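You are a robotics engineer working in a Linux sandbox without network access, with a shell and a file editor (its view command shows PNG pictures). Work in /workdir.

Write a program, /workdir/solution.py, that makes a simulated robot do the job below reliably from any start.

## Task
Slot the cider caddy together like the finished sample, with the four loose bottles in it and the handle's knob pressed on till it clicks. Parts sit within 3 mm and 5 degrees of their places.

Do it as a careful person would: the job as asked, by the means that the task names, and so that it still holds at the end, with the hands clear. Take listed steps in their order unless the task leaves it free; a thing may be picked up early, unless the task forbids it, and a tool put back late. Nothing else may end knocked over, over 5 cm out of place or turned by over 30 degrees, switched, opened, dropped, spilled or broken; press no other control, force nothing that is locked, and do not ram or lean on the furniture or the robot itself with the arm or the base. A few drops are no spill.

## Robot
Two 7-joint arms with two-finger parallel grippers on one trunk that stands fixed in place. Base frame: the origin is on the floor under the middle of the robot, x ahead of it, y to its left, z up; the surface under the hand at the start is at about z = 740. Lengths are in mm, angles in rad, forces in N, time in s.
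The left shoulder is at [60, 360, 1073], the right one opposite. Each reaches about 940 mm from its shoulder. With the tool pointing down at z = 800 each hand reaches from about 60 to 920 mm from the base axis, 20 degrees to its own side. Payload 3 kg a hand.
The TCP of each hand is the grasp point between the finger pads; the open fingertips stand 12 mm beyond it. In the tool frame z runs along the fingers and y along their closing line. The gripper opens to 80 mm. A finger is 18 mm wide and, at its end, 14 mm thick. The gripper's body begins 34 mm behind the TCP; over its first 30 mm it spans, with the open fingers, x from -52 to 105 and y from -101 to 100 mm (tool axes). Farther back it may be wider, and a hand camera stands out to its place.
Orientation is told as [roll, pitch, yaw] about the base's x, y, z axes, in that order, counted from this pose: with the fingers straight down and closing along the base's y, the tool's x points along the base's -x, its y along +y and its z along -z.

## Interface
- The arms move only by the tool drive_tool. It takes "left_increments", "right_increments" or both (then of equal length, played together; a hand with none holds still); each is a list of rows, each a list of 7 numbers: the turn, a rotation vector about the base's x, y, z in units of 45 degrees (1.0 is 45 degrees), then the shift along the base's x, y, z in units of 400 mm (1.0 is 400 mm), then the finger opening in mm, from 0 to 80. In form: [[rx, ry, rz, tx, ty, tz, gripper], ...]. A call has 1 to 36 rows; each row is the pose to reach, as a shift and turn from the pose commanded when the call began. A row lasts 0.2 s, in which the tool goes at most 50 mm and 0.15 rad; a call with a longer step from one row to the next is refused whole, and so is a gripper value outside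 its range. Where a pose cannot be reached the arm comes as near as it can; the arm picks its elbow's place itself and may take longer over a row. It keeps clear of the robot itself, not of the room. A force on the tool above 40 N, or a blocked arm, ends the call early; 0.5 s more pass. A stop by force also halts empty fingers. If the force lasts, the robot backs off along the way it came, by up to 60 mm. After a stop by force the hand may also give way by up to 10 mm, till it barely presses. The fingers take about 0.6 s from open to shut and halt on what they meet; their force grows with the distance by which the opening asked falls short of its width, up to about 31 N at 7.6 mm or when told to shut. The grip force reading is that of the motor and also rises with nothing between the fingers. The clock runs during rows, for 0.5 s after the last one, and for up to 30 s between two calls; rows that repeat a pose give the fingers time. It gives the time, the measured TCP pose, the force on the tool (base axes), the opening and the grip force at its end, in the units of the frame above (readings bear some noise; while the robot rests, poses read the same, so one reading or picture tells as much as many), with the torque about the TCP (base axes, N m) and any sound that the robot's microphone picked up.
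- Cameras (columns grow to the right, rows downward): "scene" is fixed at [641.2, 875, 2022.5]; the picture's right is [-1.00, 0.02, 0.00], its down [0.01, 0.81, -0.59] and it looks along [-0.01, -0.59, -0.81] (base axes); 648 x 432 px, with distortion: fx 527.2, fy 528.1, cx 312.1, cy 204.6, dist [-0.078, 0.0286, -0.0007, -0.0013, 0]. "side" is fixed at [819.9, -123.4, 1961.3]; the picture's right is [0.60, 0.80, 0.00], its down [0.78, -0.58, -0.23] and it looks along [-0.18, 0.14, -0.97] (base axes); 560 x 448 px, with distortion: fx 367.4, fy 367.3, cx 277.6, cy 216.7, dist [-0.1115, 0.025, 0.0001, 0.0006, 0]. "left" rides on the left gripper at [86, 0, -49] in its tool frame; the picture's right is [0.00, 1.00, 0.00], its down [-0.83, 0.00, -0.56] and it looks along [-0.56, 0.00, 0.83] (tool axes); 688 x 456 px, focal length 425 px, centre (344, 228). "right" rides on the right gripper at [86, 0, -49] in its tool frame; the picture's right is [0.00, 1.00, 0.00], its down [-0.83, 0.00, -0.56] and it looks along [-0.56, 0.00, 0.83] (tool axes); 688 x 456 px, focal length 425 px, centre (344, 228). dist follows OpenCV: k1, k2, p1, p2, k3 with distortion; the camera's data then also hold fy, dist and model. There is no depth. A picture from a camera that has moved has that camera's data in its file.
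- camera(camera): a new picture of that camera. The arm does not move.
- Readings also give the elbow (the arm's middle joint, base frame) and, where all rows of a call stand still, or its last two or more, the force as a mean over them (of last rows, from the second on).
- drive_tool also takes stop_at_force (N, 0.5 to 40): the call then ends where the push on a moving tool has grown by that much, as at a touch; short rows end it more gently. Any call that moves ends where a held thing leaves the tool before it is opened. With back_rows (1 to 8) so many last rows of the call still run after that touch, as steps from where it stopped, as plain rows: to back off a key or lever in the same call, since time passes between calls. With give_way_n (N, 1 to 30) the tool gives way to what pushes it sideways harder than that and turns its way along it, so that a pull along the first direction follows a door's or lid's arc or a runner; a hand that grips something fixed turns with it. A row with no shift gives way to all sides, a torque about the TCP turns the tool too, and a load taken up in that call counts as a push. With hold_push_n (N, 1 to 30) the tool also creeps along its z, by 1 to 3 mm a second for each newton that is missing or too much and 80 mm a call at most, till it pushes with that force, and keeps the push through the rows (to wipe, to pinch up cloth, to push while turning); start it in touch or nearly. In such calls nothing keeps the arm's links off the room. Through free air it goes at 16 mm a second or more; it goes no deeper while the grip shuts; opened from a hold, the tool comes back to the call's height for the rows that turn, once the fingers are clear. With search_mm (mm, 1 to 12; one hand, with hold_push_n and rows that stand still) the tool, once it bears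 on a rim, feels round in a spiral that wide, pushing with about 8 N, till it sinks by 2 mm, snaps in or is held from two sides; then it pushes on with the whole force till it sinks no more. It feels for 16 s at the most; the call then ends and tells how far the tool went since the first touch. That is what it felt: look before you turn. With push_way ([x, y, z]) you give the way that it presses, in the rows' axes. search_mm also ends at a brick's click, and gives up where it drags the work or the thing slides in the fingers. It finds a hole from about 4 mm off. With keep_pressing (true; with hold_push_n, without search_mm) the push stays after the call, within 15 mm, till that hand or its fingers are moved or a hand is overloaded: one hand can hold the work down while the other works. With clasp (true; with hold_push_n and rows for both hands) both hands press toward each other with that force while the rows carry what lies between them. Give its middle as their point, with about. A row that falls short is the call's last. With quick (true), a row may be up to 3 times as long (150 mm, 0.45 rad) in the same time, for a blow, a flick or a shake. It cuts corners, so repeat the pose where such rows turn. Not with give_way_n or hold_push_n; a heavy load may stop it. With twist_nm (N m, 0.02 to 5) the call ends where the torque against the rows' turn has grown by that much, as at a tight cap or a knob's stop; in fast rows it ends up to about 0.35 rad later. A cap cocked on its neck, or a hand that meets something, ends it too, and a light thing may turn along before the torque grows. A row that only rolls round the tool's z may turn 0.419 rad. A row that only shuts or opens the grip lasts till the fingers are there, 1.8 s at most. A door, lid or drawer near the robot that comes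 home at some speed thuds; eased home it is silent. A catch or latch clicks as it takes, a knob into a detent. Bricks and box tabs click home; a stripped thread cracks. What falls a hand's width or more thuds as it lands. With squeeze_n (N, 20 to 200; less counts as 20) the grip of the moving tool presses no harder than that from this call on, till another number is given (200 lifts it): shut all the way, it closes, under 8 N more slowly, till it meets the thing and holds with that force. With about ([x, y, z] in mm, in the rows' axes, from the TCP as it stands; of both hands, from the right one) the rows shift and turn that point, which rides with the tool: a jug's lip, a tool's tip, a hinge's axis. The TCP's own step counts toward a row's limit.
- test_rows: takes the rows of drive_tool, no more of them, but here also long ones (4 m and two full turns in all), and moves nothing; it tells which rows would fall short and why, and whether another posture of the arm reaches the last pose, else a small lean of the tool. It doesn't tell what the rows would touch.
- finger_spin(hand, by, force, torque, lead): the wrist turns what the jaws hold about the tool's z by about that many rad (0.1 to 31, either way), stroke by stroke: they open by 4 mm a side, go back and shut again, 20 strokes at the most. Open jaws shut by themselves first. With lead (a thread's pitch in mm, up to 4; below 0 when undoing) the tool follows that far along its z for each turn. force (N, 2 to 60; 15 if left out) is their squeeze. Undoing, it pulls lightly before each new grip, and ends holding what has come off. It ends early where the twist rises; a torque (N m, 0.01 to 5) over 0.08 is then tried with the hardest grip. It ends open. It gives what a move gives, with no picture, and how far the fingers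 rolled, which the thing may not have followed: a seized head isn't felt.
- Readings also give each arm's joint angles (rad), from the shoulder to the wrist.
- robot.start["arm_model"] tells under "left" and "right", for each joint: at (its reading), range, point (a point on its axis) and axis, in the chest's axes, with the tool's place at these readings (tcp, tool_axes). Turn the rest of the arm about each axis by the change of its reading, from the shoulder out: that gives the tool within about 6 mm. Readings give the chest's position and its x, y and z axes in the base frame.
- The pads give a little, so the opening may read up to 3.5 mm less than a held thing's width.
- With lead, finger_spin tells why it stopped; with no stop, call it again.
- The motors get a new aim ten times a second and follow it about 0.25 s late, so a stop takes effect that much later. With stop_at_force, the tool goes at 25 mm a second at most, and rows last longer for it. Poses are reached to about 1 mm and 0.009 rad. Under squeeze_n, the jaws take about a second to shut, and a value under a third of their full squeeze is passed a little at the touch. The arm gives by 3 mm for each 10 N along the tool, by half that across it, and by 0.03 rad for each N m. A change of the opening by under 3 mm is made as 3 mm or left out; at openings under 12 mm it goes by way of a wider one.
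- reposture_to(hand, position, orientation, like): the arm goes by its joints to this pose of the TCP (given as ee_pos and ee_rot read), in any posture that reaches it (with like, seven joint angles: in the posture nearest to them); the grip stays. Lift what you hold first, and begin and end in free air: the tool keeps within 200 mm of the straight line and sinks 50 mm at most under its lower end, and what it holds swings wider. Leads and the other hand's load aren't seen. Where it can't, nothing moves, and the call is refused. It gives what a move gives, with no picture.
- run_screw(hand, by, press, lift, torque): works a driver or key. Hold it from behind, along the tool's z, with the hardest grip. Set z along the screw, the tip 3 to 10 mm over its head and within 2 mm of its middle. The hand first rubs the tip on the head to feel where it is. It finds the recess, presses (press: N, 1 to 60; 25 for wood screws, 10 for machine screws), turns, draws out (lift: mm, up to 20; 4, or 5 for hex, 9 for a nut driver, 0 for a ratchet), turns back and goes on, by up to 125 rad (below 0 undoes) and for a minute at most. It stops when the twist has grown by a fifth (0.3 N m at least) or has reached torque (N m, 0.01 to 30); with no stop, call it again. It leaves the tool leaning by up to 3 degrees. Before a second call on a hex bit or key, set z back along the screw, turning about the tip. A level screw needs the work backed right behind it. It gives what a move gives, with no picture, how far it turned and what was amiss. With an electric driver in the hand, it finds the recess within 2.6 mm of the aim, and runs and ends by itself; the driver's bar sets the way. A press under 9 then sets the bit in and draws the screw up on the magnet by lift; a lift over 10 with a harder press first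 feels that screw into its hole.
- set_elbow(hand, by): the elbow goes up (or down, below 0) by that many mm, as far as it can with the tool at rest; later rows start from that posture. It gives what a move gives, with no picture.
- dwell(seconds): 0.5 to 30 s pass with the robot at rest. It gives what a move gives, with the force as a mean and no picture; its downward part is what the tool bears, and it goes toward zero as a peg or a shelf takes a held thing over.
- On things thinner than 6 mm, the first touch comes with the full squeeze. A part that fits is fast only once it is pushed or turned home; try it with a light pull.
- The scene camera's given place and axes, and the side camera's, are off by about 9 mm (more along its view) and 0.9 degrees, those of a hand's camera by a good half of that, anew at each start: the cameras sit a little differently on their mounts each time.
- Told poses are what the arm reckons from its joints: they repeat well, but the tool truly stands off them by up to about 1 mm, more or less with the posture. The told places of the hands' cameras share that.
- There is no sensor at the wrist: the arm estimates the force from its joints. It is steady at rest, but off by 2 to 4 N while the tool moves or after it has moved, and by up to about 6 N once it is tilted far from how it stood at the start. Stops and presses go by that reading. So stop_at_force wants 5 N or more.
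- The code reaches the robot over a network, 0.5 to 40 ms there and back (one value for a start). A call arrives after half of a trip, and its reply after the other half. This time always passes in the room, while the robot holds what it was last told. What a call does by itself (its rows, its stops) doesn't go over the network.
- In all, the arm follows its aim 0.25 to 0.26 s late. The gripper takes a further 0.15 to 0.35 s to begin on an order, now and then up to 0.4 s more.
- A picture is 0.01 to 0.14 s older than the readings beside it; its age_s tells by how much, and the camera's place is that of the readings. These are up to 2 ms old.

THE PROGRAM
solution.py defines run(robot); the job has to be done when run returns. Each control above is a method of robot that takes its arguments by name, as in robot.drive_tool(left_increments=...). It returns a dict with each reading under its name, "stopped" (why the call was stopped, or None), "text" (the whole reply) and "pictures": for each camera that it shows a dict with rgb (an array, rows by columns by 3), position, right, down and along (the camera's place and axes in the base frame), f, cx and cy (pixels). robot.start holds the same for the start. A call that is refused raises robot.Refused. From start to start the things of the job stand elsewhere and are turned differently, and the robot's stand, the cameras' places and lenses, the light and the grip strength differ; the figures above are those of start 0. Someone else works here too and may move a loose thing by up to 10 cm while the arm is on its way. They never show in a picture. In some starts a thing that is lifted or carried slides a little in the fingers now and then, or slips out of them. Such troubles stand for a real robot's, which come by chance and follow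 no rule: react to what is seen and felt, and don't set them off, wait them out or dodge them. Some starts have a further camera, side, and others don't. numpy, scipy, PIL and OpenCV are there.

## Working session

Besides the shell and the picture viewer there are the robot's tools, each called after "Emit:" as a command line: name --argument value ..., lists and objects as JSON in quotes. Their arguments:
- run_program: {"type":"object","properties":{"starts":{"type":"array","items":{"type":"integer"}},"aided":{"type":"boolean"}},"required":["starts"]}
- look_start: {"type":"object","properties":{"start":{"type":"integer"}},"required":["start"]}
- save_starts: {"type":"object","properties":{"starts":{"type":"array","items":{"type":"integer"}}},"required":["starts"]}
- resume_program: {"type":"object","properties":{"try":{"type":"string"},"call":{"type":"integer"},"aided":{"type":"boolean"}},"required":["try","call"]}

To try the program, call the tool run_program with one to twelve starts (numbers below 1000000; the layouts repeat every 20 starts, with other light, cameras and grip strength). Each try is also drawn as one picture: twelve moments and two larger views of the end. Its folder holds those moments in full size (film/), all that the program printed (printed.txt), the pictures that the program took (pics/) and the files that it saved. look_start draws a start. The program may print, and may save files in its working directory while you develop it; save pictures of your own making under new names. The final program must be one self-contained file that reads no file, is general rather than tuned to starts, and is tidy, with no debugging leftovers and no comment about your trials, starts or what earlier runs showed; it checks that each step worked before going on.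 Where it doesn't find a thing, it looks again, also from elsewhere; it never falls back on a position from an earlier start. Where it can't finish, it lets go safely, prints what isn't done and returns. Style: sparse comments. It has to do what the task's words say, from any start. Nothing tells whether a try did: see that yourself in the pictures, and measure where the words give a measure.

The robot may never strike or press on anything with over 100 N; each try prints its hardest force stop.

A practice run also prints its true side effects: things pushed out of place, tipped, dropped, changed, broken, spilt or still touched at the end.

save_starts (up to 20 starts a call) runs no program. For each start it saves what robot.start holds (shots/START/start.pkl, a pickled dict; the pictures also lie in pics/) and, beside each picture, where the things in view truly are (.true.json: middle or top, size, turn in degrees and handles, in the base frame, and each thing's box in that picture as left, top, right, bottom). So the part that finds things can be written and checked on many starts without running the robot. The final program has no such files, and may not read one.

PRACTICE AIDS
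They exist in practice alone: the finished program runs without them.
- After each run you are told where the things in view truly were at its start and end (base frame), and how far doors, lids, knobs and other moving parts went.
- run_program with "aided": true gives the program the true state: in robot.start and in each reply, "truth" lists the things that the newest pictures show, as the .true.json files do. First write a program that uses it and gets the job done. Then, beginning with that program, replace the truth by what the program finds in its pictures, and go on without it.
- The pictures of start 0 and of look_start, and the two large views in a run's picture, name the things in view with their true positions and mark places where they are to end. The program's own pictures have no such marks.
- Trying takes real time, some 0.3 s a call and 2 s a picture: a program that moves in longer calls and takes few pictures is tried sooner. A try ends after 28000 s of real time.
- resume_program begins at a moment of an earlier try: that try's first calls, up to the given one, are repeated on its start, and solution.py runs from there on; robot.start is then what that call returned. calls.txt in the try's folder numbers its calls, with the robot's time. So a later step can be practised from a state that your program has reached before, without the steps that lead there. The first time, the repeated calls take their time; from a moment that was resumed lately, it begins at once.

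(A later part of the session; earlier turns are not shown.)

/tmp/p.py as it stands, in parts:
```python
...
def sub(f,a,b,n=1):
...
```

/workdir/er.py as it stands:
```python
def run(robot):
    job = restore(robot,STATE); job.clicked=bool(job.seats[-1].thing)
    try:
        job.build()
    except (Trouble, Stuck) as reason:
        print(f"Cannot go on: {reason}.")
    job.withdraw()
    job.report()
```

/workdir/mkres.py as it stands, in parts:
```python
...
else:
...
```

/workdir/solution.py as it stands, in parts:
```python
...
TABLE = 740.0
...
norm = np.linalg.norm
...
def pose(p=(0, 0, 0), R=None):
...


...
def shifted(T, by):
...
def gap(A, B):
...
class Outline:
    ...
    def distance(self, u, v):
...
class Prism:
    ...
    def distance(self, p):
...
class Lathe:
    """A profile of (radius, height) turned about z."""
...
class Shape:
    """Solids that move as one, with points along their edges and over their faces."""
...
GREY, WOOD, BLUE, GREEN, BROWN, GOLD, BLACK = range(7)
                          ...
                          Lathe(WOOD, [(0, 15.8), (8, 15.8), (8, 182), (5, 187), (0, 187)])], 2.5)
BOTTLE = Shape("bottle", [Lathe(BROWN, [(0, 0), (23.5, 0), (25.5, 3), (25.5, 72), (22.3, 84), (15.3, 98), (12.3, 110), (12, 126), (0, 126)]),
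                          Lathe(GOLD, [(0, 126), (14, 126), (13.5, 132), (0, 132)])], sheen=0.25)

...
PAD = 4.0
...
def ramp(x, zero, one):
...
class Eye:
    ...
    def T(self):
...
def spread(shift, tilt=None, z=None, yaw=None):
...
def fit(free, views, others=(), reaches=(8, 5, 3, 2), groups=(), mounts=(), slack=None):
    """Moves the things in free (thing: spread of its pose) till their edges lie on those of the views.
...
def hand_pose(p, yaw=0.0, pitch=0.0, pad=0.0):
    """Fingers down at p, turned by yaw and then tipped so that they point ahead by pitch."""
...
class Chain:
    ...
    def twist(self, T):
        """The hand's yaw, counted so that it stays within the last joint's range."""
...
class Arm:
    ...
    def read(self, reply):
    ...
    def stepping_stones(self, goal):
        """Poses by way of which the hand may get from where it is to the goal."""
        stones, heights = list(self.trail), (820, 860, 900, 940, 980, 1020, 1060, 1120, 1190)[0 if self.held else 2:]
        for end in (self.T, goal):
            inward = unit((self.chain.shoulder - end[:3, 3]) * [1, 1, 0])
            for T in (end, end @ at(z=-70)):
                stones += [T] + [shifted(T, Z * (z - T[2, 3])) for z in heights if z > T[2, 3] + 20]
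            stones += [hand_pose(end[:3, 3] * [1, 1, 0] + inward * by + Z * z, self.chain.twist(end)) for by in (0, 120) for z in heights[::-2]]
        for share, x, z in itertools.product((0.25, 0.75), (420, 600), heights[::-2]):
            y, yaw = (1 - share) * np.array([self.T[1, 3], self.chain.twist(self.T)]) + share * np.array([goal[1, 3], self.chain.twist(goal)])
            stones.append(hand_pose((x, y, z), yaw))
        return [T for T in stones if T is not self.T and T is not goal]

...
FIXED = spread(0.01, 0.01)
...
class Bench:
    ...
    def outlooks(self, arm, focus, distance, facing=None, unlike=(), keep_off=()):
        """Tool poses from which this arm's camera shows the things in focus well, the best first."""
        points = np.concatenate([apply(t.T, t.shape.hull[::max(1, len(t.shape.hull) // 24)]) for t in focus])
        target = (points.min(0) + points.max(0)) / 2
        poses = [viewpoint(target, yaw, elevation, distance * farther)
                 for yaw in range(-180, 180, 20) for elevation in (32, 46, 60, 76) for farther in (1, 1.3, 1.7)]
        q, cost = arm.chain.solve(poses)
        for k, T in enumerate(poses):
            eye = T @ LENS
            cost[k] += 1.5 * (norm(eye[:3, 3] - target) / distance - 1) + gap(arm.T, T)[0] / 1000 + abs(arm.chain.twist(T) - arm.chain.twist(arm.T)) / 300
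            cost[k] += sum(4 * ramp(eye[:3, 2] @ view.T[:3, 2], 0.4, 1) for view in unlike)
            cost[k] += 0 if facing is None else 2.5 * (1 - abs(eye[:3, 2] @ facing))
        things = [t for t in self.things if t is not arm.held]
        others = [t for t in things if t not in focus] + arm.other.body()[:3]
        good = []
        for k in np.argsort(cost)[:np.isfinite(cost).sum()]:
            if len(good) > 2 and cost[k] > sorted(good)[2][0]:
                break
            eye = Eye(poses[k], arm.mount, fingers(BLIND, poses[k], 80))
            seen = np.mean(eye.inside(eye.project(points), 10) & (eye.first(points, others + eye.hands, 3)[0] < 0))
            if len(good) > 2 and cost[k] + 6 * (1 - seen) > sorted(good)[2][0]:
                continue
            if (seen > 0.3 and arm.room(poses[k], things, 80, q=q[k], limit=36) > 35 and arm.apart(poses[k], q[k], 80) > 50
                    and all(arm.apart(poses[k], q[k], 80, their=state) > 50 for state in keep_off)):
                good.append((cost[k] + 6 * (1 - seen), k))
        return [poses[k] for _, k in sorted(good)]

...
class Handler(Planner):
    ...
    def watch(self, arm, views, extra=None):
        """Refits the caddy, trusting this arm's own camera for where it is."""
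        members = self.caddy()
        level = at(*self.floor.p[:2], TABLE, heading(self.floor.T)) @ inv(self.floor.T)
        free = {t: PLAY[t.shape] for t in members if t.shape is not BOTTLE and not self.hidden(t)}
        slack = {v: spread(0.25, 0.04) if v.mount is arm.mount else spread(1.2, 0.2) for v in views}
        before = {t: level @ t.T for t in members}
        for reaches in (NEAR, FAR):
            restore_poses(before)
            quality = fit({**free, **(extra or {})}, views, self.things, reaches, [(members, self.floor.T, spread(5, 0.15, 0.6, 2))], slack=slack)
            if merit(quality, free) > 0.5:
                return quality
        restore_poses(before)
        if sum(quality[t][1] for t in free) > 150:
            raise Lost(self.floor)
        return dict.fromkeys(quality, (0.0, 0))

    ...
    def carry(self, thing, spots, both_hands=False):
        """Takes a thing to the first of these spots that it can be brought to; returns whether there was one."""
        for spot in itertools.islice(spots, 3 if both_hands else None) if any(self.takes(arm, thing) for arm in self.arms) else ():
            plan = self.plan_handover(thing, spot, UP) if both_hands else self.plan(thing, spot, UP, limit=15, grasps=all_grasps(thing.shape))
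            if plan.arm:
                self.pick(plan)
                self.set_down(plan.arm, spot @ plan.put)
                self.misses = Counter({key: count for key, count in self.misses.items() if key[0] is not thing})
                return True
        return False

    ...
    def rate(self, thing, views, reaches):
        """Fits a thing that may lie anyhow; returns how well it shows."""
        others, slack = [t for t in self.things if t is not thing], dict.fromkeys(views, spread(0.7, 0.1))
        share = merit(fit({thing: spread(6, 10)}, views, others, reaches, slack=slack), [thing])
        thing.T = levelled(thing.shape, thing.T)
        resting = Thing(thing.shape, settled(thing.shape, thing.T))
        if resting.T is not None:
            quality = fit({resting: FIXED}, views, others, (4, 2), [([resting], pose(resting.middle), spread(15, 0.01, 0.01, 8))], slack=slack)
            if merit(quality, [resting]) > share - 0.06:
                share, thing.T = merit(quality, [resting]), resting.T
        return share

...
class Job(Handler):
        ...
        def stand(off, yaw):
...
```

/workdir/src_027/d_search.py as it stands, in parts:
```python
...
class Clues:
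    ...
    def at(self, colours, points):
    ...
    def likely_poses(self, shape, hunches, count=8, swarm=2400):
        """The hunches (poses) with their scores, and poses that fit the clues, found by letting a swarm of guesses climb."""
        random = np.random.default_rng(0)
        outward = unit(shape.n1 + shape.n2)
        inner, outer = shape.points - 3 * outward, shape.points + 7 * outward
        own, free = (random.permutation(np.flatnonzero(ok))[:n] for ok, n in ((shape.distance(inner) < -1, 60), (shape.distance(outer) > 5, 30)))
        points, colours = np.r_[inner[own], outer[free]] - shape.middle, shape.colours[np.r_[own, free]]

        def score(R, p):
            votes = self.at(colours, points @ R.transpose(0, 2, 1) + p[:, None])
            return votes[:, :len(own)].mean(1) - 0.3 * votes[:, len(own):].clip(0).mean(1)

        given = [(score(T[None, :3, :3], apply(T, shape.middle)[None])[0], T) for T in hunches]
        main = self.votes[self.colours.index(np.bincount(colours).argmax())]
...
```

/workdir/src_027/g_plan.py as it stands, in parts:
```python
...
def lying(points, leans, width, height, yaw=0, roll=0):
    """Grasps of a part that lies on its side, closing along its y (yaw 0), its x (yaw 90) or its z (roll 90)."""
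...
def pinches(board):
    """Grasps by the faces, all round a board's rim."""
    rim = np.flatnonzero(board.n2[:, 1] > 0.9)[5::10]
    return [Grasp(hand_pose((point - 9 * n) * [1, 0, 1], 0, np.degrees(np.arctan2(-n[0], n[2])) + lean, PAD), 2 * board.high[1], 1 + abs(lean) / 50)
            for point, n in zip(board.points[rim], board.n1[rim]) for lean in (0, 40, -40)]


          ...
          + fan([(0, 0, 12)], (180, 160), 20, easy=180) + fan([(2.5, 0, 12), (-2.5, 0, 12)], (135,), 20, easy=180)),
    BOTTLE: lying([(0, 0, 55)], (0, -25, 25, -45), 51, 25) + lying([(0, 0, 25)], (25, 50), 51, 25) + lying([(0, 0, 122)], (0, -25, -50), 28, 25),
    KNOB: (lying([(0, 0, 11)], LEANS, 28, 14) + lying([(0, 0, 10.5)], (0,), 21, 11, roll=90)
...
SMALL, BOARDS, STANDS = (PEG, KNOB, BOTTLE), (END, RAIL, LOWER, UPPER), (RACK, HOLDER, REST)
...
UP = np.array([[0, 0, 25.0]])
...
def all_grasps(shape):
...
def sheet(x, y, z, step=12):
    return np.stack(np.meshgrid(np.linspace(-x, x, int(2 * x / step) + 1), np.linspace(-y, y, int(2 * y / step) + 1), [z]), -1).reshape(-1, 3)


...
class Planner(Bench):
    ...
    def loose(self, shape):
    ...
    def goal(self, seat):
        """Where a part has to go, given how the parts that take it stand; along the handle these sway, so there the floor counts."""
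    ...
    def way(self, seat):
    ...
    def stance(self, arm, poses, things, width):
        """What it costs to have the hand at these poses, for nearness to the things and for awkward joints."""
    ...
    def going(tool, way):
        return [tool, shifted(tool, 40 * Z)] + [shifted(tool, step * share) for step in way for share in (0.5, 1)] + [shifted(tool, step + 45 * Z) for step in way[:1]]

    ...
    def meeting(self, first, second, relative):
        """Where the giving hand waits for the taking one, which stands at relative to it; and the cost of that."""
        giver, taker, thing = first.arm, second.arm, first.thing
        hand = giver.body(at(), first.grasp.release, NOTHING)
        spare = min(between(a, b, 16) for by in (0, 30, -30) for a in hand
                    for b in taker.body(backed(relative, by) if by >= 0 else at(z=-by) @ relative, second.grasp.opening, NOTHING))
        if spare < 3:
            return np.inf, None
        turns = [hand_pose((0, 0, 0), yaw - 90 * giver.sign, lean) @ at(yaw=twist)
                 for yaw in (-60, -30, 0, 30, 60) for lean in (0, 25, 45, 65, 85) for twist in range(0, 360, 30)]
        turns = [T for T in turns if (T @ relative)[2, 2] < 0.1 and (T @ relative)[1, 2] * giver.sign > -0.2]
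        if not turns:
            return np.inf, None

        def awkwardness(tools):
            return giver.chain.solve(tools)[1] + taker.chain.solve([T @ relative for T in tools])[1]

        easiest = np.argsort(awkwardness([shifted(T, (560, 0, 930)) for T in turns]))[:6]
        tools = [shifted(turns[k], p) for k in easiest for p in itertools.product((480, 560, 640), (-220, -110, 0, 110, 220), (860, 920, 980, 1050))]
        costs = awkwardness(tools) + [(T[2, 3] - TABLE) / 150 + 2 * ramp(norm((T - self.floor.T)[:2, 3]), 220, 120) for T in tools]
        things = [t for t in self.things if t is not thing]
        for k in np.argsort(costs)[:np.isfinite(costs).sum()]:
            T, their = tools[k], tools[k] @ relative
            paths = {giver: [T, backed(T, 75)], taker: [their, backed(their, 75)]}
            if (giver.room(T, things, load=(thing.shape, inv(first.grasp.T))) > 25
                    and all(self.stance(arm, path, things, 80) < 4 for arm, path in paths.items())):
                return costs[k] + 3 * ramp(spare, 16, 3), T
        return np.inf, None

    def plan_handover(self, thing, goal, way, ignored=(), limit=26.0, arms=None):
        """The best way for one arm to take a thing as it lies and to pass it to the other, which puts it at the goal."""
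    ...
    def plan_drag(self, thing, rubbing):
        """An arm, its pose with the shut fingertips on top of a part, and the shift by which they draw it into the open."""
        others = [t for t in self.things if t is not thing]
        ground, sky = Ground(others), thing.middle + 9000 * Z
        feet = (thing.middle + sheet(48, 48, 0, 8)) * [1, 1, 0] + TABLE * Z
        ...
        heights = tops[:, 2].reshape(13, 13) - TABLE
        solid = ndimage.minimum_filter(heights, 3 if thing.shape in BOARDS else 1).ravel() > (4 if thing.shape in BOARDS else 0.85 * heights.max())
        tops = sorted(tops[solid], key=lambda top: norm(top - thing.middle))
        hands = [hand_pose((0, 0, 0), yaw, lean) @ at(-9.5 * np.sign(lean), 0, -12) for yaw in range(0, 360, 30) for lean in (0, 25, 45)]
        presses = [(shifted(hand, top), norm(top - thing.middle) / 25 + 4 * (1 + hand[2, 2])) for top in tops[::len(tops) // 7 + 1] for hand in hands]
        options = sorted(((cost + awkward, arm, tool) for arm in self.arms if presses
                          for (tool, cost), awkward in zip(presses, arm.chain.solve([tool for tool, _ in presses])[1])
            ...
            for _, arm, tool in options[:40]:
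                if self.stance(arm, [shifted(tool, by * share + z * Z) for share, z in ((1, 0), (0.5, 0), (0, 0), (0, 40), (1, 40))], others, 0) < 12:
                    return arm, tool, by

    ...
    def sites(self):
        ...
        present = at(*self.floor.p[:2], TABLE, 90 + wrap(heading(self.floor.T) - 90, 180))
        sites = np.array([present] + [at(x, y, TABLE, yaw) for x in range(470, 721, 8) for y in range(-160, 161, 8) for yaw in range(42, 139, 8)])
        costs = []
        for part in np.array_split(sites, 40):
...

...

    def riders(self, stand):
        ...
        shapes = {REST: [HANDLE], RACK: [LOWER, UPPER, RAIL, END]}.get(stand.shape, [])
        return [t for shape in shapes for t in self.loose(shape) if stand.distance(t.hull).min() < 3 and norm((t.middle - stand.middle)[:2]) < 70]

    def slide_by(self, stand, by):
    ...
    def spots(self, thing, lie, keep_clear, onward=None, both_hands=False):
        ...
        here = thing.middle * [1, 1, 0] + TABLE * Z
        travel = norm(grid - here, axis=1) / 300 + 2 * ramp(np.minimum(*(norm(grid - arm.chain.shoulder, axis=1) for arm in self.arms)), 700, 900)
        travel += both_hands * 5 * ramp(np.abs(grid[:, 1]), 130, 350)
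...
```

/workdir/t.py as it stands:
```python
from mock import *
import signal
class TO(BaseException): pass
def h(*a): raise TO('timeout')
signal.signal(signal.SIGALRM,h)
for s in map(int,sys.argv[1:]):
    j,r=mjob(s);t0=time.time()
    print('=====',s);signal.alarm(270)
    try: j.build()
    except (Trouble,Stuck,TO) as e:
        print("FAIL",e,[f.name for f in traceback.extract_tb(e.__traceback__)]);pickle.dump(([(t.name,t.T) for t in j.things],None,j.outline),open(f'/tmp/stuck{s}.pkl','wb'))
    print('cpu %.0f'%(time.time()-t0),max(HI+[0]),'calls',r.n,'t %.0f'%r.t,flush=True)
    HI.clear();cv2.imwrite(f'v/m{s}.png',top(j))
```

```bash
cd /workdir && sed -n 194,198p src/d_search.py && sed -n 374,381p src/g_plan.py && sed -n 528,532p src/g_plan.py && cat > q.py <<'EOF'
from p import *
sub(B,'''BOTTLE = Shape("bottle", [Lathe(BROWN, [(0, 0), (23.5, 0), (25.5, 3), (25.5, 72), (22.3, 84), (15.3, 98), (12.3, 110), (12, 126), (0, 126)]),''',
'''BOTTLE = Shape("bottle", [Lathe(BROWN, [(0, 0), (23.5, 0), (25.5, 3), (25.5, 72), (22.3, 84),
                                        (15.3, 98), (12.3, 110), (12, 126), (0, 126)]),''')
sub(D,'''        own, free = (random.permutation(np.flatnonzero(ok))[:n] for ok, n in ((shape.distance(inner) < -1, 60), (shape.distance(outer) > 5, 30)))''',
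'''        own = random.permutation(np.flatnonzero(shape.distance(inner) < -1))[:60]
        free = random.permutation(np.flatnonzero(shape.distance(outer) > 5))[:30]''')
sub(E_,'''            stones += [hand_pose(end[:3, 3] * [1, 1, 0] + inward * by + Z * z, self.chain.twist(end)) for by in (0, 120) for z in heights[::-2]]
''','''            stones += [hand_pose(end[:3, 3] * [1, 1, 0] + inward * by + Z * z, self.chain.twist(end))
                       for by in (0, 120) for z in heights[::-2]]
        first, last = (np.array([T[1, 3], self.chain.twist(T)]) for T in (self.T, goal))
''')
sub(E_,'''(1 - share) * np.array([self.T[1, 3], self.chain.twist(self.T)]) + share * np.array([goal[1, 3], self.chain.twist(goal)])''','(1 - share) * first + share * last')
sub(F,'''            cost[k] += 1.5 * (norm(eye[:3, 3] - target) / distance - 1) + gap(arm.T, T)[0] / 1000 + abs(arm.chain.twist(T) - arm.chain.twist(arm.T)) / 300
''','''            cost[k] += 1.5 * (norm(eye[:3, 3] - target) / distance - 1)
            cost[k] += gap(arm.T, T)[0] / 1000 + abs(arm.chain.twist(T) - arm.chain.twist(arm.T)) / 300
''')
sub(G,'''lean, PAD), 2 * board.high[1], 1 + abs(lean) / 50)
''','''lean, PAD),
                  2 * board.high[1], 1 + abs(lean) / 50)
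''')
sub(G,'''    BOTTLE: lying([(0, 0, 55)], (0, -25, 25, -45), 51, 25) + lying([(0, 0, 25)], (25, 50), 51, 25) + lying([(0, 0, 122)], (0, -25, -50), 28, 25),''',
'''    BOTTLE: (lying([(0, 0, 55)], (0, -25, 25, -45), 51, 25) + lying([(0, 0, 25)], (25, 50), 51, 25)
             + lying([(0, 0, 122)], (0, -25, -50), 28, 25)),''')
sub(G,'''    return np.stack(np.meshgrid(np.linspace(-x, x, int(2 * x / step) + 1), np.linspace(-y, y, int(2 * y / step) + 1), [z]), -1).reshape(-1, 3)''',
'''    xs, ys = (np.linspace(-half, half, int(2 * half / step) + 1) for half in (x, y))
    return np.stack(np.meshgrid(xs, ys, [z]), -1).reshape(-1, 3)''')
sub(G,'''        return [tool, shifted(tool, 40 * Z)] + [shifted(tool, step * share) for step in way for share in (0.5, 1)] + [shifted(tool, step + 45 * Z) for step in way[:1]]''',
'''        steps = [40 * Z] + [step * share for step in way for share in (0.5, 1)] + [step + 45 * Z for step in way[:1]]
        return [tool] + [shifted(tool, step) for step in steps]''')
sub(G,'''        tools = [shifted(turns[k], p) for k in easiest for p in itertools.product((480, 560, 640), (-220, -110, 0, 110, 220), (860, 920, 980, 1050))]''',
'''        places = list(itertools.product((480, 560, 640), (-220, -110, 0, 110, 220), (860, 920, 980, 1050)))
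        tools = [shifted(turns[k], p) for k in easiest for p in places]''')
sub(G,'''        solid = ndimage.minimum_filter(heights, 3 if thing.shape in BOARDS else 1).ravel() > (4 if thing.shape in BOARDS else 0.85 * heights.max())''',
'''        solid = (ndimage.minimum_filter(heights, 3) > 4 if thing.shape in BOARDS else heights > 0.85 * heights.max()).ravel()''')
sub(G,'''4 * (1 + hand[2, 2])) for top in''','''4 * (1 + hand[2, 2]))
                   for top in''')
sub(G,'''                if self.stance(arm, [shifted(tool, by * share + z * Z) for share, z in ((1, 0), (0.5, 0), (0, 0), (0, 40), (1, 40))], others, 0) < 12:''',
'''                path = [shifted(tool, by * share + z * Z) for share, z in ((1, 0), (0.5, 0), (0, 0), (0, 40), (1, 40))]
                if self.stance(arm, path, others, 0) < 12:''')
sub(G,'''        sites = np.array([present] + [at(x, y, TABLE, yaw) for x in range(470, 721, 8) for y in range(-160, 161, 8) for yaw in range(42, 139, 8)])''',
'''        grid = itertools.product(range(470, 721, 8), range(-160, 161, 8), range(42, 139, 8))
        sites = np.array([present] + [at(x, y, TABLE, yaw) for x, y, yaw in grid])''')
sub(G,'''        return [t for shape in shapes for t in self.loose(shape) if stand.distance''','''        return [t for shape in shapes for t in self.loose(shape)
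                if stand.distance''')
sub(G,'''        travel = norm(grid - here, axis=1) / 300 + 2 * ramp(np.minimum(*(norm(grid - arm.chain.shoulder, axis=1) for arm in self.arms)), 700, 900)''',
'''        reach = np.minimum(*(norm(grid - arm.chain.shoulder, axis=1) for arm in self.arms))
        travel = norm(grid - here, axis=1) / 300 + 2 * ramp(reach, 700, 900)''')
sub(H,'''            quality = fit({**free, **(extra or {})}, views, self.things, reaches, [(members, self.floor.T, spread(5, 0.15, 0.6, 2))], slack=slack)''',
'''            group = members, self.floor.T, spread(5, 0.15, 0.6, 2)
            quality = fit({**free, **(extra or {})}, views, self.things, reaches, [group], slack=slack)''')
sub(H,'''            plan = self.plan_handover(thing, spot, UP) if both_hands else self.plan(thing, spot, UP, limit=15, grasps=all_grasps(thing.shape))''',
'''            if both_hands:
                plan = self.plan_handover(thing, spot, UP)
            else:
                plan = self.plan(thing, spot, UP, limit=15, grasps=all_grasps(thing.shape))''')
sub(H,'''            quality = fit({resting: FIXED}, views, others, (4, 2), [([resting], pose(resting.middle), spread(15, 0.01, 0.01, 8))], slack=slack)''',
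'''            group = [resting], pose(resting.middle), spread(15, 0.01, 0.01, 8)
            quality = fit({resting: FIXED}, views, others, (4, 2), [group], slack=slack)''')
EOF
python3 q.py && python3 mkfinal.py && diff <(cat src_027/*.py) <(cat src/*.py) | grep -c '^[<>]'; sed -n 530,575p src/g_plan.py; python3 -m pyflakes solution.py 2>&1 | head
```

```text
        outward = unit(shape.n1 + shape.n2)
        inner, outer = shape.points - 3 * outward, shape.points + 7 * outward
        own, free = (random.permutation(np.flatnonzero(ok))[:n] for ok, n in ((shape.distance(inner) < -1, 60), (shape.distance(outer) > 5, 30)))
        points, colours = np.r_[inner[own], outer[free]] - shape.middle, shape.colours[np.r_[own, free]]

        feet = (thing.middle + sheet(48, 48, 0, 8)) * [1, 1, 0] + TABLE * Z
        tops = sky + (feet - sky) * thing.shape.entry(apply(inv(thing.T), sky), apply(inv(thing.T), feet), 0)[:, None].clip(0, 1)
        heights = tops[:, 2].reshape(13, 13) - TABLE
        solid = ndimage.minimum_filter(heights, 3 if thing.shape in BOARDS else 1).ravel() > (4 if thing.shape in BOARDS else 0.85 * heights.max())
        tops = sorted(tops[solid], key=lambda top: norm(top - thing.middle))
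        hands = [hand_pose((0, 0, 0), yaw, lean) @ at(-9.5 * np.sign(lean), 0, -12) for yaw in range(0, 360, 30) for lean in (0, 25, 45)]
        presses = [(shifted(hand, top), norm(top - thing.middle) / 25 + 4 * (1 + hand[2, 2])) for top in tops[::len(tops) // 7 + 1] for hand in hands]
        options = sorted(((cost + awkward, arm, tool) for arm in self.arms if presses
        grid = np.stack(np.meshgrid(np.arange(420, 860, 12), np.arange(-560, 561, 12), [TABLE]), -1).reshape(-1, 3)
        here = thing.middle * [1, 1, 0] + TABLE * Z
        travel = norm(grid - here, axis=1) / 300 + 2 * ramp(np.minimum(*(norm(grid - arm.chain.shoulder, axis=1) for arm in self.arms)), 700, 900)
        travel += both_hands * 5 * ramp(np.abs(grid[:, 1]), 130, 350)
        yaws, costs = heading(thing.T) + np.arange(0, 360, 20), []
unused def run
2648 lines; longest 140 ; over 140: 0
74
                break
        _, site, slides = min(tried, key=lambda entry: entry[0])
        return site, {stand: shifted(stand.T, by) for stand, by in slides.items()}

    def spots(self, thing, lie, keep_clear, onward=None, both_hands=False):
        """Free poses on the table, the best first; with onward (a plan), ones from which its hand can take the thing."""
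        ground = Ground([t for t in self.things if t is not thing] + keep_clear)
        grid = np.stack(np.meshgrid(np.arange(420, 860, 12), np.arange(-560, 561, 12), [TABLE]), -1).reshape(-1, 3)
        here = thing.middle * [1, 1, 0] + TABLE * Z
        reach = np.minimum(*(norm(grid - arm.chain.shoulder, axis=1) for arm in self.arms))
        travel = norm(grid - here, axis=1) / 300 + 2 * ramp(reach, 700, 900)
        travel += both_hands * 5 * ramp(np.abs(grid[:, 1]), 130, 350)
        yaws, costs = heading(thing.T) + np.arange(0, 360, 20), []
        for yaw in yaws:
            T = at(yaw=yaw) @ lie
            outline = grid[:, None] + apply(T, thing.shape.hull[::len(thing.shape.hull) // 24]) * [1, 1, 0]
            room = np.minimum(ground.clearance(outline), inset(self.outline, outline) + 10).min(1)
            cost = travel + 3 * ramp(room, 100, 22) ** 2 + 99 * (room < 22) + abs(wrap(yaw - yaws[0])) / 400
            if onward:
                tool = T @ onward.grasp.T
                hand = np.concatenate([apply(backed(tool, by), PALM.hull[::8]) for by in (0, 50)])
                wrists = grid + apply(tool, -207 * Z) - onward.arm.chain.shoulder
                twist = wrap(yaw_of(tool) - np.degrees(np.arctan2(wrists[:, 1], wrists[:, 0])) + 45 * onward.arm.sign)
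                cost += 6 * ramp(ground.clearance(grid[:, None] + hand[hand[:, 2] < 300]).min(1), 30, 0) ** 2
                cost += 4 * (ramp(np.abs(twist), 90, 160) + ramp(norm(wrists, axis=1), 620, 780) + ramp(norm(wrists, axis=1), 400, 280))
                cost += 5 * ramp(-onward.arm.sign * grid[:, 1], 130, 350)
            costs.append(cost)
        costs = np.array(costs)
        for _ in range(30):
            k, j = np.unravel_index(np.argmin(costs), costs.shape)
            if costs[k, j] < 99:
                yield at(*grid[j], yaws[k]) @ lie
            costs += ramp(norm(grid - grid[j], axis=1), 70, 20) * (1 + 2 * ramp(np.abs(wrap(yaws - yaws[k])), 80, 20))[:, None]
python3.13: No module named pyflakes
```

```bash
cd /workdir && (python3 t.py 3 > /tmp/ma.txt 2>&1 & sleep 3; timeout 500 python3 tf.py 0 2 3 6 > /tmp/mb.txt 2>&1; wait); cat /tmp/ma.txt /tmp/mb.txt | grep -E "^(=====|FAIL|cpu|Setback|T:|shift|Trace|[A-Za-z]*Error)" | cut -c1-150; python3 mkres.py 28 103 s17 er.py
```

```text
===== 3
shift peg [516. 280. 740.] [0. 0. 1.] left 2.974217977876034
shift peg [492. 520. 740.] [0. 0. 1.] left 1.9955215819511412
cpu 109 324 calls 376 t 789
===== 0/16/low1/806,263/gap0
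cpu 11
===== 2/16/peg1/472,88/gap2
shift peg [591.46 506.23 750.  ] [ 0. -1.  0.] left 13.500355311672259
cpu 10
===== 3/16/rai1/653,145/gap0
shift rail [104.32  27.95   0.  ] drag 0
cpu 12
===== 6/5/kno2/529,-366/gap3
shift knob [ 432. -188.  740.] [0. 0. 1.] left+ 8.911319647011725
cpu 29
call 582
```

```bash
cd /workdir && python3 mkfinal.py && wc -l solution.py && python3 -c "import ast;ast.parse(open('solution.py').read())" && diff <(cat final_027.py) solution.py | head -150
```

```text
unused def run
2648 lines; longest 140 ; over 140: 0
2648 solution.py
299c299,300
< BOTTLE = Shape("bottle", [Lathe(BROWN, [(0, 0), (23.5, 0), (25.5, 3), (25.5, 72), (22.3, 84), (15.3, 98), (12.3, 110), (12, 126), (0, 126)]),
---
> BOTTLE = Shape("bottle", [Lathe(BROWN, [(0, 0), (23.5, 0), (25.5, 3), (25.5, 72), (22.3, 84),
>                                         (15.3, 98), (12.3, 110), (12, 126), (0, 126)]),
776c777,778
<         own, free = (random.permutation(np.flatnonzero(ok))[:n] for ok, n in ((shape.distance(inner) < -1, 60), (shape.distance(outer) > 5, 30)))
---
>         own = random.permutation(np.flatnonzero(shape.distance(inner) < -1))[:60]
>         free = random.permutation(np.flatnonzero(shape.distance(outer) > 5))[:30]
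916,917c918,919
<         forearm = np.linspace(points[3], points[4], 6)
<         return np.r_[forearm, [points[4] + 76 * axes[5], forearm[3:5].mean(0) + 72 * axes[5], p - 225 * R[:, 2]]]
---
>         forearm, inward = np.linspace(points[3], points[4], 6), -self.sign * axes[5]
>         return np.r_[forearm, [points[4] + 76 * inward, forearm[3:5].mean(0) + 72 * inward, p - 225 * R[:, 2]]]
1093c1095,1097
<             stones += [hand_pose(end[:3, 3] * [1, 1, 0] + inward * by + Z * z, self.chain.twist(end)) for by in (0, 120) for z in heights[::-2]]
---
>             stones += [hand_pose(end[:3, 3] * [1, 1, 0] + inward * by + Z * z, self.chain.twist(end))
>                        for by in (0, 120) for z in heights[::-2]]
>         first, last = (np.array([T[1, 3], self.chain.twist(T)]) for T in (self.T, goal))
1095c1099
<             y, yaw = (1 - share) * np.array([self.T[1, 3], self.chain.twist(self.T)]) + share * np.array([goal[1, 3], self.chain.twist(goal)])
---
>             y, yaw = (1 - share) * first + share * last
1308c1312,1313
<             cost[k] += 1.5 * (norm(eye[:3, 3] - target) / distance - 1) + gap(arm.T, T)[0] / 1000 + abs(arm.chain.twist(T) - arm.chain.twist(arm.T)) / 300
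---
>             cost[k] += 1.5 * (norm(eye[:3, 3] - target) / distance - 1)
>             cost[k] += gap(arm.T, T)[0] / 1000 + abs(arm.chain.twist(T) - arm.chain.twist(arm.T)) / 300
1368c1373,1374
<     return [Grasp(hand_pose((point - 9 * n) * [1, 0, 1], 0, np.degrees(np.arctan2(-n[0], n[2])) + lean, PAD), 2 * board.high[1], 1 + abs(lean) / 50)
---
>     return [Grasp(hand_pose((point - 9 * n) * [1, 0, 1], 0, np.degrees(np.arctan2(-n[0], n[2])) + lean, PAD),
>                   2 * board.high[1], 1 + abs(lean) / 50)
1397c1403,1404
<     BOTTLE: lying([(0, 0, 55)], (0, -25, 25, -45), 51, 25) + lying([(0, 0, 25)], (25, 50), 51, 25) + lying([(0, 0, 122)], (0, -25, -50), 28, 25),
---
>     BOTTLE: (lying([(0, 0, 55)], (0, -25, 25, -45), 51, 25) + lying([(0, 0, 25)], (25, 50), 51, 25)
>              + lying([(0, 0, 122)], (0, -25, -50), 28, 25)),
1494c1501,1502
<     return np.stack(np.meshgrid(np.linspace(-x, x, int(2 * x / step) + 1), np.linspace(-y, y, int(2 * y / step) + 1), [z]), -1).reshape(-1, 3)
---
>     xs, ys = (np.linspace(-half, half, int(2 * half / step) + 1) for half in (x, y))
>     return np.stack(np.meshgrid(xs, ys, [z]), -1).reshape(-1, 3)
1581c1589,1590
<         return [tool, shifted(tool, 40 * Z)] + [shifted(tool, step * share) for step in way for share in (0.5, 1)] + [shifted(tool, step + 45 * Z) for step in way[:1]]
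---
>         steps = [40 * Z] + [step * share for step in way for share in (0.5, 1)] + [step + 45 * Z for step in way[:1]]
>         return [tool] + [shifted(tool, step) for step in steps]
1652c1661,1662
<         tools = [shifted(turns[k], p) for k in easiest for p in itertools.product((480, 560, 640), (-220, -110, 0, 110, 220), (860, 920, 980, 1050))]
---
>         places = list(itertools.product((480, 560, 640), (-220, -110, 0, 110, 220), (860, 920, 980, 1050)))
>         tools = [shifted(turns[k], p) for k in easiest for p in places]
1713c1723
<         solid = ndimage.minimum_filter(heights, 3 if thing.shape in BOARDS else 1).ravel() > (4 if thing.shape in BOARDS else 0.85 * heights.max())
---
>         solid = (ndimage.minimum_filter(heights, 3) > 4 if thing.shape in BOARDS else heights > 0.85 * heights.max()).ravel()
1716c1726,1727
<         presses = [(shifted(hand, top), norm(top - thing.middle) / 25 + 4 * (1 + hand[2, 2])) for top in tops[::len(tops) // 7 + 1] for hand in hands]
---
>         presses = [(shifted(hand, top), norm(top - thing.middle) / 25 + 4 * (1 + hand[2, 2]))
>                    for top in tops[::len(tops) // 7 + 1] for hand in hands]
1722c1733,1734
<                 if self.stance(arm, [shifted(tool, by * share + z * Z) for share, z in ((1, 0), (0.5, 0), (0, 0), (0, 40), (1, 40))], others, 0) < 12:
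---
>                 path = [shifted(tool, by * share + z * Z) for share, z in ((1, 0), (0.5, 0), (0, 0), (0, 40), (1, 40))]
>                 if self.stance(arm, path, others, 0) < 12:
1767c1779,1780
<         sites = np.array([present] + [at(x, y, TABLE, yaw) for x in range(470, 721, 8) for y in range(-160, 161, 8) for yaw in range(42, 139, 8)])
---
>         grid = itertools.product(range(470, 721, 8), range(-160, 161, 8), range(42, 139, 8))
>         sites = np.array([present] + [at(x, y, TABLE, yaw) for x, y, yaw in grid])
1793c1806,1807
<         return [t for shape in shapes for t in self.loose(shape) if stand.distance(t.hull).min() < 3 and norm((t.middle - stand.middle)[:2]) < 70]
---
>         return [t for shape in shapes for t in self.loose(shape)
>                 if stand.distance(t.hull).min() < 3 and norm((t.middle - stand.middle)[:2]) < 70]
1863c1877,1878
<         travel = norm(grid - here, axis=1) / 300 + 2 * ramp(np.minimum(*(norm(grid - arm.chain.shoulder, axis=1) for arm in self.arms)), 700, 900)
---
>         reach = np.minimum(*(norm(grid - arm.chain.shoulder, axis=1) for arm in self.arms))
>         travel = norm(grid - here, axis=1) / 300 + 2 * ramp(reach, 700, 900)
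2008c2023,2024
<             quality = fit({**free, **(extra or {})}, views, self.things, reaches, [(members, self.floor.T, spread(5, 0.15, 0.6, 2))], slack=slack)
---
>             group = members, self.floor.T, spread(5, 0.15, 0.6, 2)
>             quality = fit({**free, **(extra or {})}, views, self.things, reaches, [group], slack=slack)
2071c2087,2090
<             plan = self.plan_handover(thing, spot, UP) if both_hands else self.plan(thing, spot, UP, limit=15, grasps=all_grasps(thing.shape))
---
>             if both_hands:
>                 plan = self.plan_handover(thing, spot, UP)
>             else:
>                 plan = self.plan(thing, spot, UP, limit=15, grasps=all_grasps(thing.shape))
2163c2182,2183
<             quality = fit({resting: FIXED}, views, others, (4, 2), [([resting], pose(resting.middle), spread(15, 0.01, 0.01, 8))], slack=slack)
---
>             group = [resting], pose(resting.middle), spread(15, 0.01, 0.01, 8)
>             quality = fit({resting: FIXED}, views, others, (4, 2), [group], slack=slack)
2338c2358
<             self.back_up(arm, -END_X - 6, -1, 32, self.tool_for(arm, seat, twin, 0 * Z))
---
>             self.back_up(arm, -END_X - 6, -1, 32, self.tool_for(arm, seat, twin, 0 * Z), lean=16)
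2387,2388c2407,2411
<     def back_up(self, arm, x, side, opening, last):
<         """Sets the other hand's fingers against the caddy on the handle's line, at x from this side; arm will get as far as last."""
---
>     def back_up(self, arm, x, side, opening, last, lean=0):
>         """Sets the other hand's fingers against the caddy on the handle's line, at x from this side.
> 
>         The arm will get as far as last; leaning the other hand away keeps the two wrists apart.
>         """
2392c2415,2416
<             return hand_pose(apply(self.floor.T, (x, 0, HOLE_Z)) + (9.3 + off) * out, heading(self.floor.T) + yaw, 0, PAD)
---
>             tips = pose(apply(self.floor.T, (x, 0, HOLE_Z - 8)) + off * out, turn(rad(lean) * np.cross(Z, out)))
>             return tips @ hand_pose(9.3 * out + 8 * Z, heading(self.floor.T) + yaw, 0, PAD)
```

```bash
cd /workdir && cp solution.py final_030.py && python3 mkres.py 28 103 s17 er.py && cat er.py
```

```text
call 582
def run(robot):
    job = restore(robot,STATE); job.clicked=bool(job.seats[-1].thing)
    try:
        job.build()
    except (Trouble, Stuck) as reason:
        print(f"Cannot go on: {reason}.")
    job.withdraw()
    job.report()
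```

Emit:
resume_program --try "runs/028_start103" --call 582 --aided true

```text
start 103: the program ran to its end; ended at 1388 s after 238 calls; force stops 0; side effects: none; picture: runs/030_start103/film.png
truly, at the start (base frame, mm): caddy floor middle [514.0, -80.0, 754.0], turned 8.0 degrees; caddy divider middle [647.0, 211.0, 778.0], turned -33.0 degrees; caddy divider middle [659.0, -211.0, 778.0], turned 2.0 degrees; caddy end middle [707.0, 303.0, 849.0], turned -33.0 degrees; locking peg middle [574.0, 51.0, 766.0], turned -7.0 degrees; caddy rail middle [677.0, 257.0, 773.0], turned -33.0 degrees; caddy end middle [663.0, -321.0, 849.0], turned 2.0 degrees; locking peg middle [449.0, -380.0, 766.0], turned -131.0 degrees; caddy rail middle [661.0, -266.0, 773.0], turned 2.0 degrees; pear cider bottle middle [744.0, 450.0, 806.0], turned 153.0 degrees; pear cider bottle middle [509.0, 380.0, 806.0], turned 147.0 degrees; pear cider bottle middle [727.0, -406.0, 806.0], turned -161.0 degrees; pear cider bottle middle [573.0, -420.0, 806.0], turned -114.0 degrees; caddy handle middle [485.0, 117.0, 764.0], turned 14.0 degrees; handle knob middle [666.0, -517.0, 751.0], turned 42.0 degrees; key holder middle [500.0, -240.0, 755.0], turned -90.0 degrees
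truly, at the end (base frame, mm): caddy floor middle [622.0, -9.0, 754.0], turned 74.0 degrees; caddy divider middle [621.0, -9.0, 798.0], turned -107.0 degrees; caddy divider middle [621.0, -8.0, 798.0], turned -17.0 degrees; caddy end middle [643.0, 60.0, 841.0], turned -16.0 degrees; locking peg middle [646.0, 77.0, 770.0], turned -16.0 degrees; caddy rail middle [689.0, -28.0, 815.0], turned -107.0 degrees; caddy end middle [601.0, -78.0, 841.0], turned -16.0 degrees; caddy rail middle [556.0, 10.0, 815.0], turned 73.0 degrees; pear cider bottle middle [598.0, 33.0, 834.0], turned 33.0 degrees; pear cider bottle middle [666.0, 14.0, 834.0], turned 41.0 degrees; pear cider bottle middle [579.0, -31.0, 834.0], turned -73.0 degrees; pear cider bottle middle [645.0, -51.0, 834.0], turned -51.0 degrees; caddy handle middle [622.0, -8.0, 919.0], turned -17.0 degrees; handle knob middle [596.0, -94.0, 919.0], turned 163.0 degrees
Setback: the knob slipped out of the fingers.
The knob clicked home.
```

```bash
cd /workdir && ls runs/030_start103 && tail -40 runs/030_start103/notes.txt; grep -c "other arm" runs/030_start103/calls.txt runs/030_start103/notes.txt
```

```text
calls.txt
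film
film.png
h01.pkl
log.pkl
notes.txt
pics
printed.txt
s01.meta
s01.pkl
s02.meta
s02.pkl
s03.meta
s03.pkl
s04.meta
s04.pkl
s05.meta
s05.pkl
solution.py
ws.pkl
fill knob right 4.0 [ 0.  0. 17.] [ 0.  0. -1.]
spot knob [ 1. 50.] [ 0.35  0.05 -0.05  0.   -0.01  0.  ]
spot knob [ 1. 54.] [ 0.41  0.04  0.02 -0.   -0.    0.01]
grip knob 26.9 [-0.41  0.76  0.08  0.   -0.   -0.  ]
watch 0.87 floor 1.00/42 [ 0.1  0.3  0.2  0.  -0.   0.1]
load knob 0.0 0.98/65 [ 0.88 -0.1  -0.15 -0.    0.04  0.  ] [0.98]
watch 0.85 floor 0.81/42 [-0.1 -0.2  0.1  0.   0.   0. ]
load knob 0.0 0.92/63 [ 0.84 -0.04 -0.08  0.06  0.01 -0.  ] [0.92 0.79 0.32 0.21 0.15]
watch 0.83 floor 0.85/55 [-0.1 -0.   0.1 -0.   0.  -0.1]
load knob 0.0 0.92/12 [ 0.87 -0.09 -0.03  0.01 -0.04  0.  ] [ 0.92 -0.27 -0.23 -0.13 -0.05]
backed up 180 12 [-0.36  0.21  0.18  0.    0.    0.01]
watch 0.89 floor 0.91/54 [ 0.1 -0.   0.1  0.   0.  -0. ]
load knob 0.0 0.92/12 [ 0.9  -0.09 -0.03  0.   -0.04  0.  ] [ 0.92 -0.21 -0.07 -0.07 -0.05]
press 0.0 0.0 5.3 [0. 0. 0.] [-1.  -0.8  0.5] [ 0.8 -2.7 -0.3] 26.9
press -0.1 0.1 3.7 [ 0.44 -0.13  0.6 ] [-0.4 -0.6 -0.1] [ 0.8 -2.6 -0.4] 26.9
press -0.5 0.1 3.1 [-0.33  0.1   0.39] [-0.6  0.2 -0.4] [ 0.8 -2.7 -0.3] 26.9
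press -0.5 0.1 1.9 [ 0.13 -0.04 -0.11] [-0.5  0.1  2.9] [ 0.8 -2.7 -0.3] 26.9
press 0.1 0.4 0.9 [ 0.13 -0.04  0.09] [-0.6 -0.7  1.1] [ 0.9 -2.3 -0.5] 26.9
press 1.1 0.8 0.5 [-0.38  0.11  0.19] [-0.5 -1.6  0.8] [ 1.2 -1.2 -0.5] 26.9
press 2.9 0.7 0.6 [ 0.05 -0.01  0.09] [-1.5 -3.1  1.2] [ 1.8  0.7 -0.3] 26.9
press 3.7 1.0 0.0 [ 0.28 -0.08  0.29] [-1.8 -3.9  1.2] [ 2.   1.3 -0.2] 26.9
press 5.9 1.0 -0.1 [ 0.25 -0.08  0.29] [-2.  -6.2  1.7] [3.  3.3 0. ] 26.9
press 7.1 0.8 0.1 [ 0.3  -0.09  0.19] [-2.9 -7.1  4. ] [3.2 4.6 0.2] 26.9
press 9.6 1.1 -0.2 [ 0.62 -0.19  0.19] [-5.8 -8.9  4. ] [3.7 6.9 0.6] 26.9
press 10.1 1.0 -0.1 [ 0.55 -0.17  0.19] [ -3.9 -10.1   3.8] [3.7 7.4 0.7] 26.9
press 11.2 0.7 0.4 [ 0.48 -0.14  0.19] [ -4.4 -10.7   3.9] [3.4 8.9 0.9] 26.9
press 13.4 1.0 -0.0 [ 0.67 -0.2   0.19] [ -6.  -12.6   4.8] [ 5.  10.7  1.1] 26.9
press 14.8 1.0 -0.0 [ 0.67 -0.2   0.19] [ -5.9 -14.1   5.2] [ 5.7 12.   1.2] 26.9
press 16.6 1.0 -0.2 [ 0.52 -0.16  0.19] [ -6.  -15.9   5.3] [ 5.3 14.   1.4] 26.9
press 17.7 1.2 -0.4 [ 0.47 -0.14  0.19] [ -5.8 -17.2   5.8] [ 6.8 14.6  1.4] 26.9
press 18.3 0.5 0.2 [ 0.33 -0.1   0.09] [ -6.  -17.7   5.7] [ 6.2 15.6  1.9] 26.9
  REPLY 198 ['heard snap']
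watch 0.88 floor 0.79/24 [-0.1  0.1 -0.   0.   0.1 -0.1]
load knob 0.0 0.80/5 [ 2.41 -0.08  0.01  0.02  0.02  0.  ] [ 0.8  -0.46 -0.25 -0.12 -0.1  -0.09 -0.09]
backed up 180 12 [ 0.1  -0.94  0.39  0.    0.   -0.  ]
watch 0.93 floor 0.85/54 [-1.  -0.1 -0.7  0.  -0.1 -0. ] knob 0.83/87 [-0.9  0.7  1.  -0.1 -0.4 -0. ]
placed knob [1.47 0.74] [ 0.26  1.32 -0.26 -0.59 -0.44  0.09]
--- step 5 call 800 pic 46 cpu 49
watch 0.90 floor 0.77/262 [ 0.7 -0.6 -0.1 -0.  -0.   0.1] floor 0.77/262 [ 0.7 -0.6 -0.1 -0.  -0.   0.1] end 0.89/698 [-0.9 -0.7 -0.2 -0.1  0.   0. ] end 0.92/687 [-0.6 -0.8  0.1 -0.3  0.  -0.1] peg 0.90/154 [-0.9 -0.6 -0.   0.3  0.3  0. ] peg 0.88/65 [-0.7 -0.5 -0.1  0.   0.3  0.1] rail 0.96/340 [ 0.4 -0.8 -0.2 -0.2  0.1  0.1] rail 0.96/454 [ 0.6 -0.2 -0.   0.3  0.1 -0.1] bottle 0.85/217 [ 1.3 -0.2 -0.1  0.  -0.1  0.1] bottle 0.83/319 [ 1.6 -0.2 -0.1  0.  -0.1  0.1] bottle 0.84/207 [ 0.8 -0.5 -0.2 -0.  -0.1  0.1] bottle 0.80/299 [ 0.9 -0.6  0.  -0.  -0.1  0.1] handle 0.88/483 [-0.8 -0.8 -0.5 -0.2  0.1  0. ] knob 0.97/107 [-0.5 -0.4 -0.3  0.   0.1  0.1]
inspect lower divider 0.7/0.4 upper divider 1.3/0.4 end 0.8/0.2 end 0.9/0.1 peg 0.9/0.5 peg 0.8/0.6 rail 0.4/0.6 rail 0.6/0.7 bottle 0.9/0.1 bottle 1.0/0.1 bottle 1.3/0.1 bottle 0.9/0.1 handle 0.6/1.0 knob 1.8/0.8
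runs/030_start103/calls.txt:0
runs/030_start103/notes.txt:0
```

View /workdir/runs/030_start103/film.png

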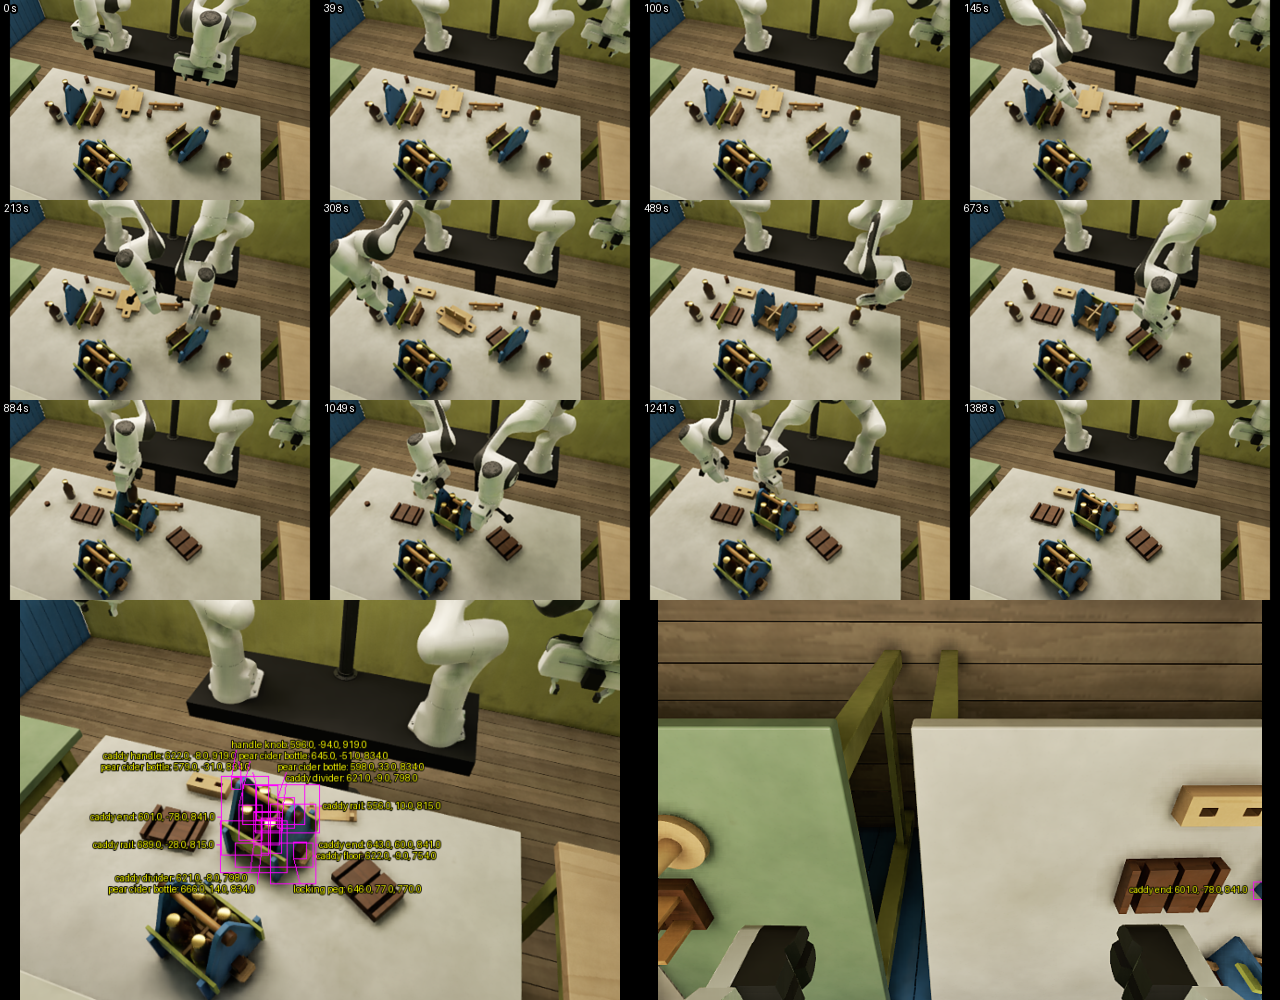

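```bash
cd /workdir && python3 mkfinal.py && cmp solution.py final_030.py && echo same && grep -n "pickle\|open(\|truth\|note(" solution.py | head
```

```text
unused def run
2648 lines; longest 140 ; over 140: 0
same
```

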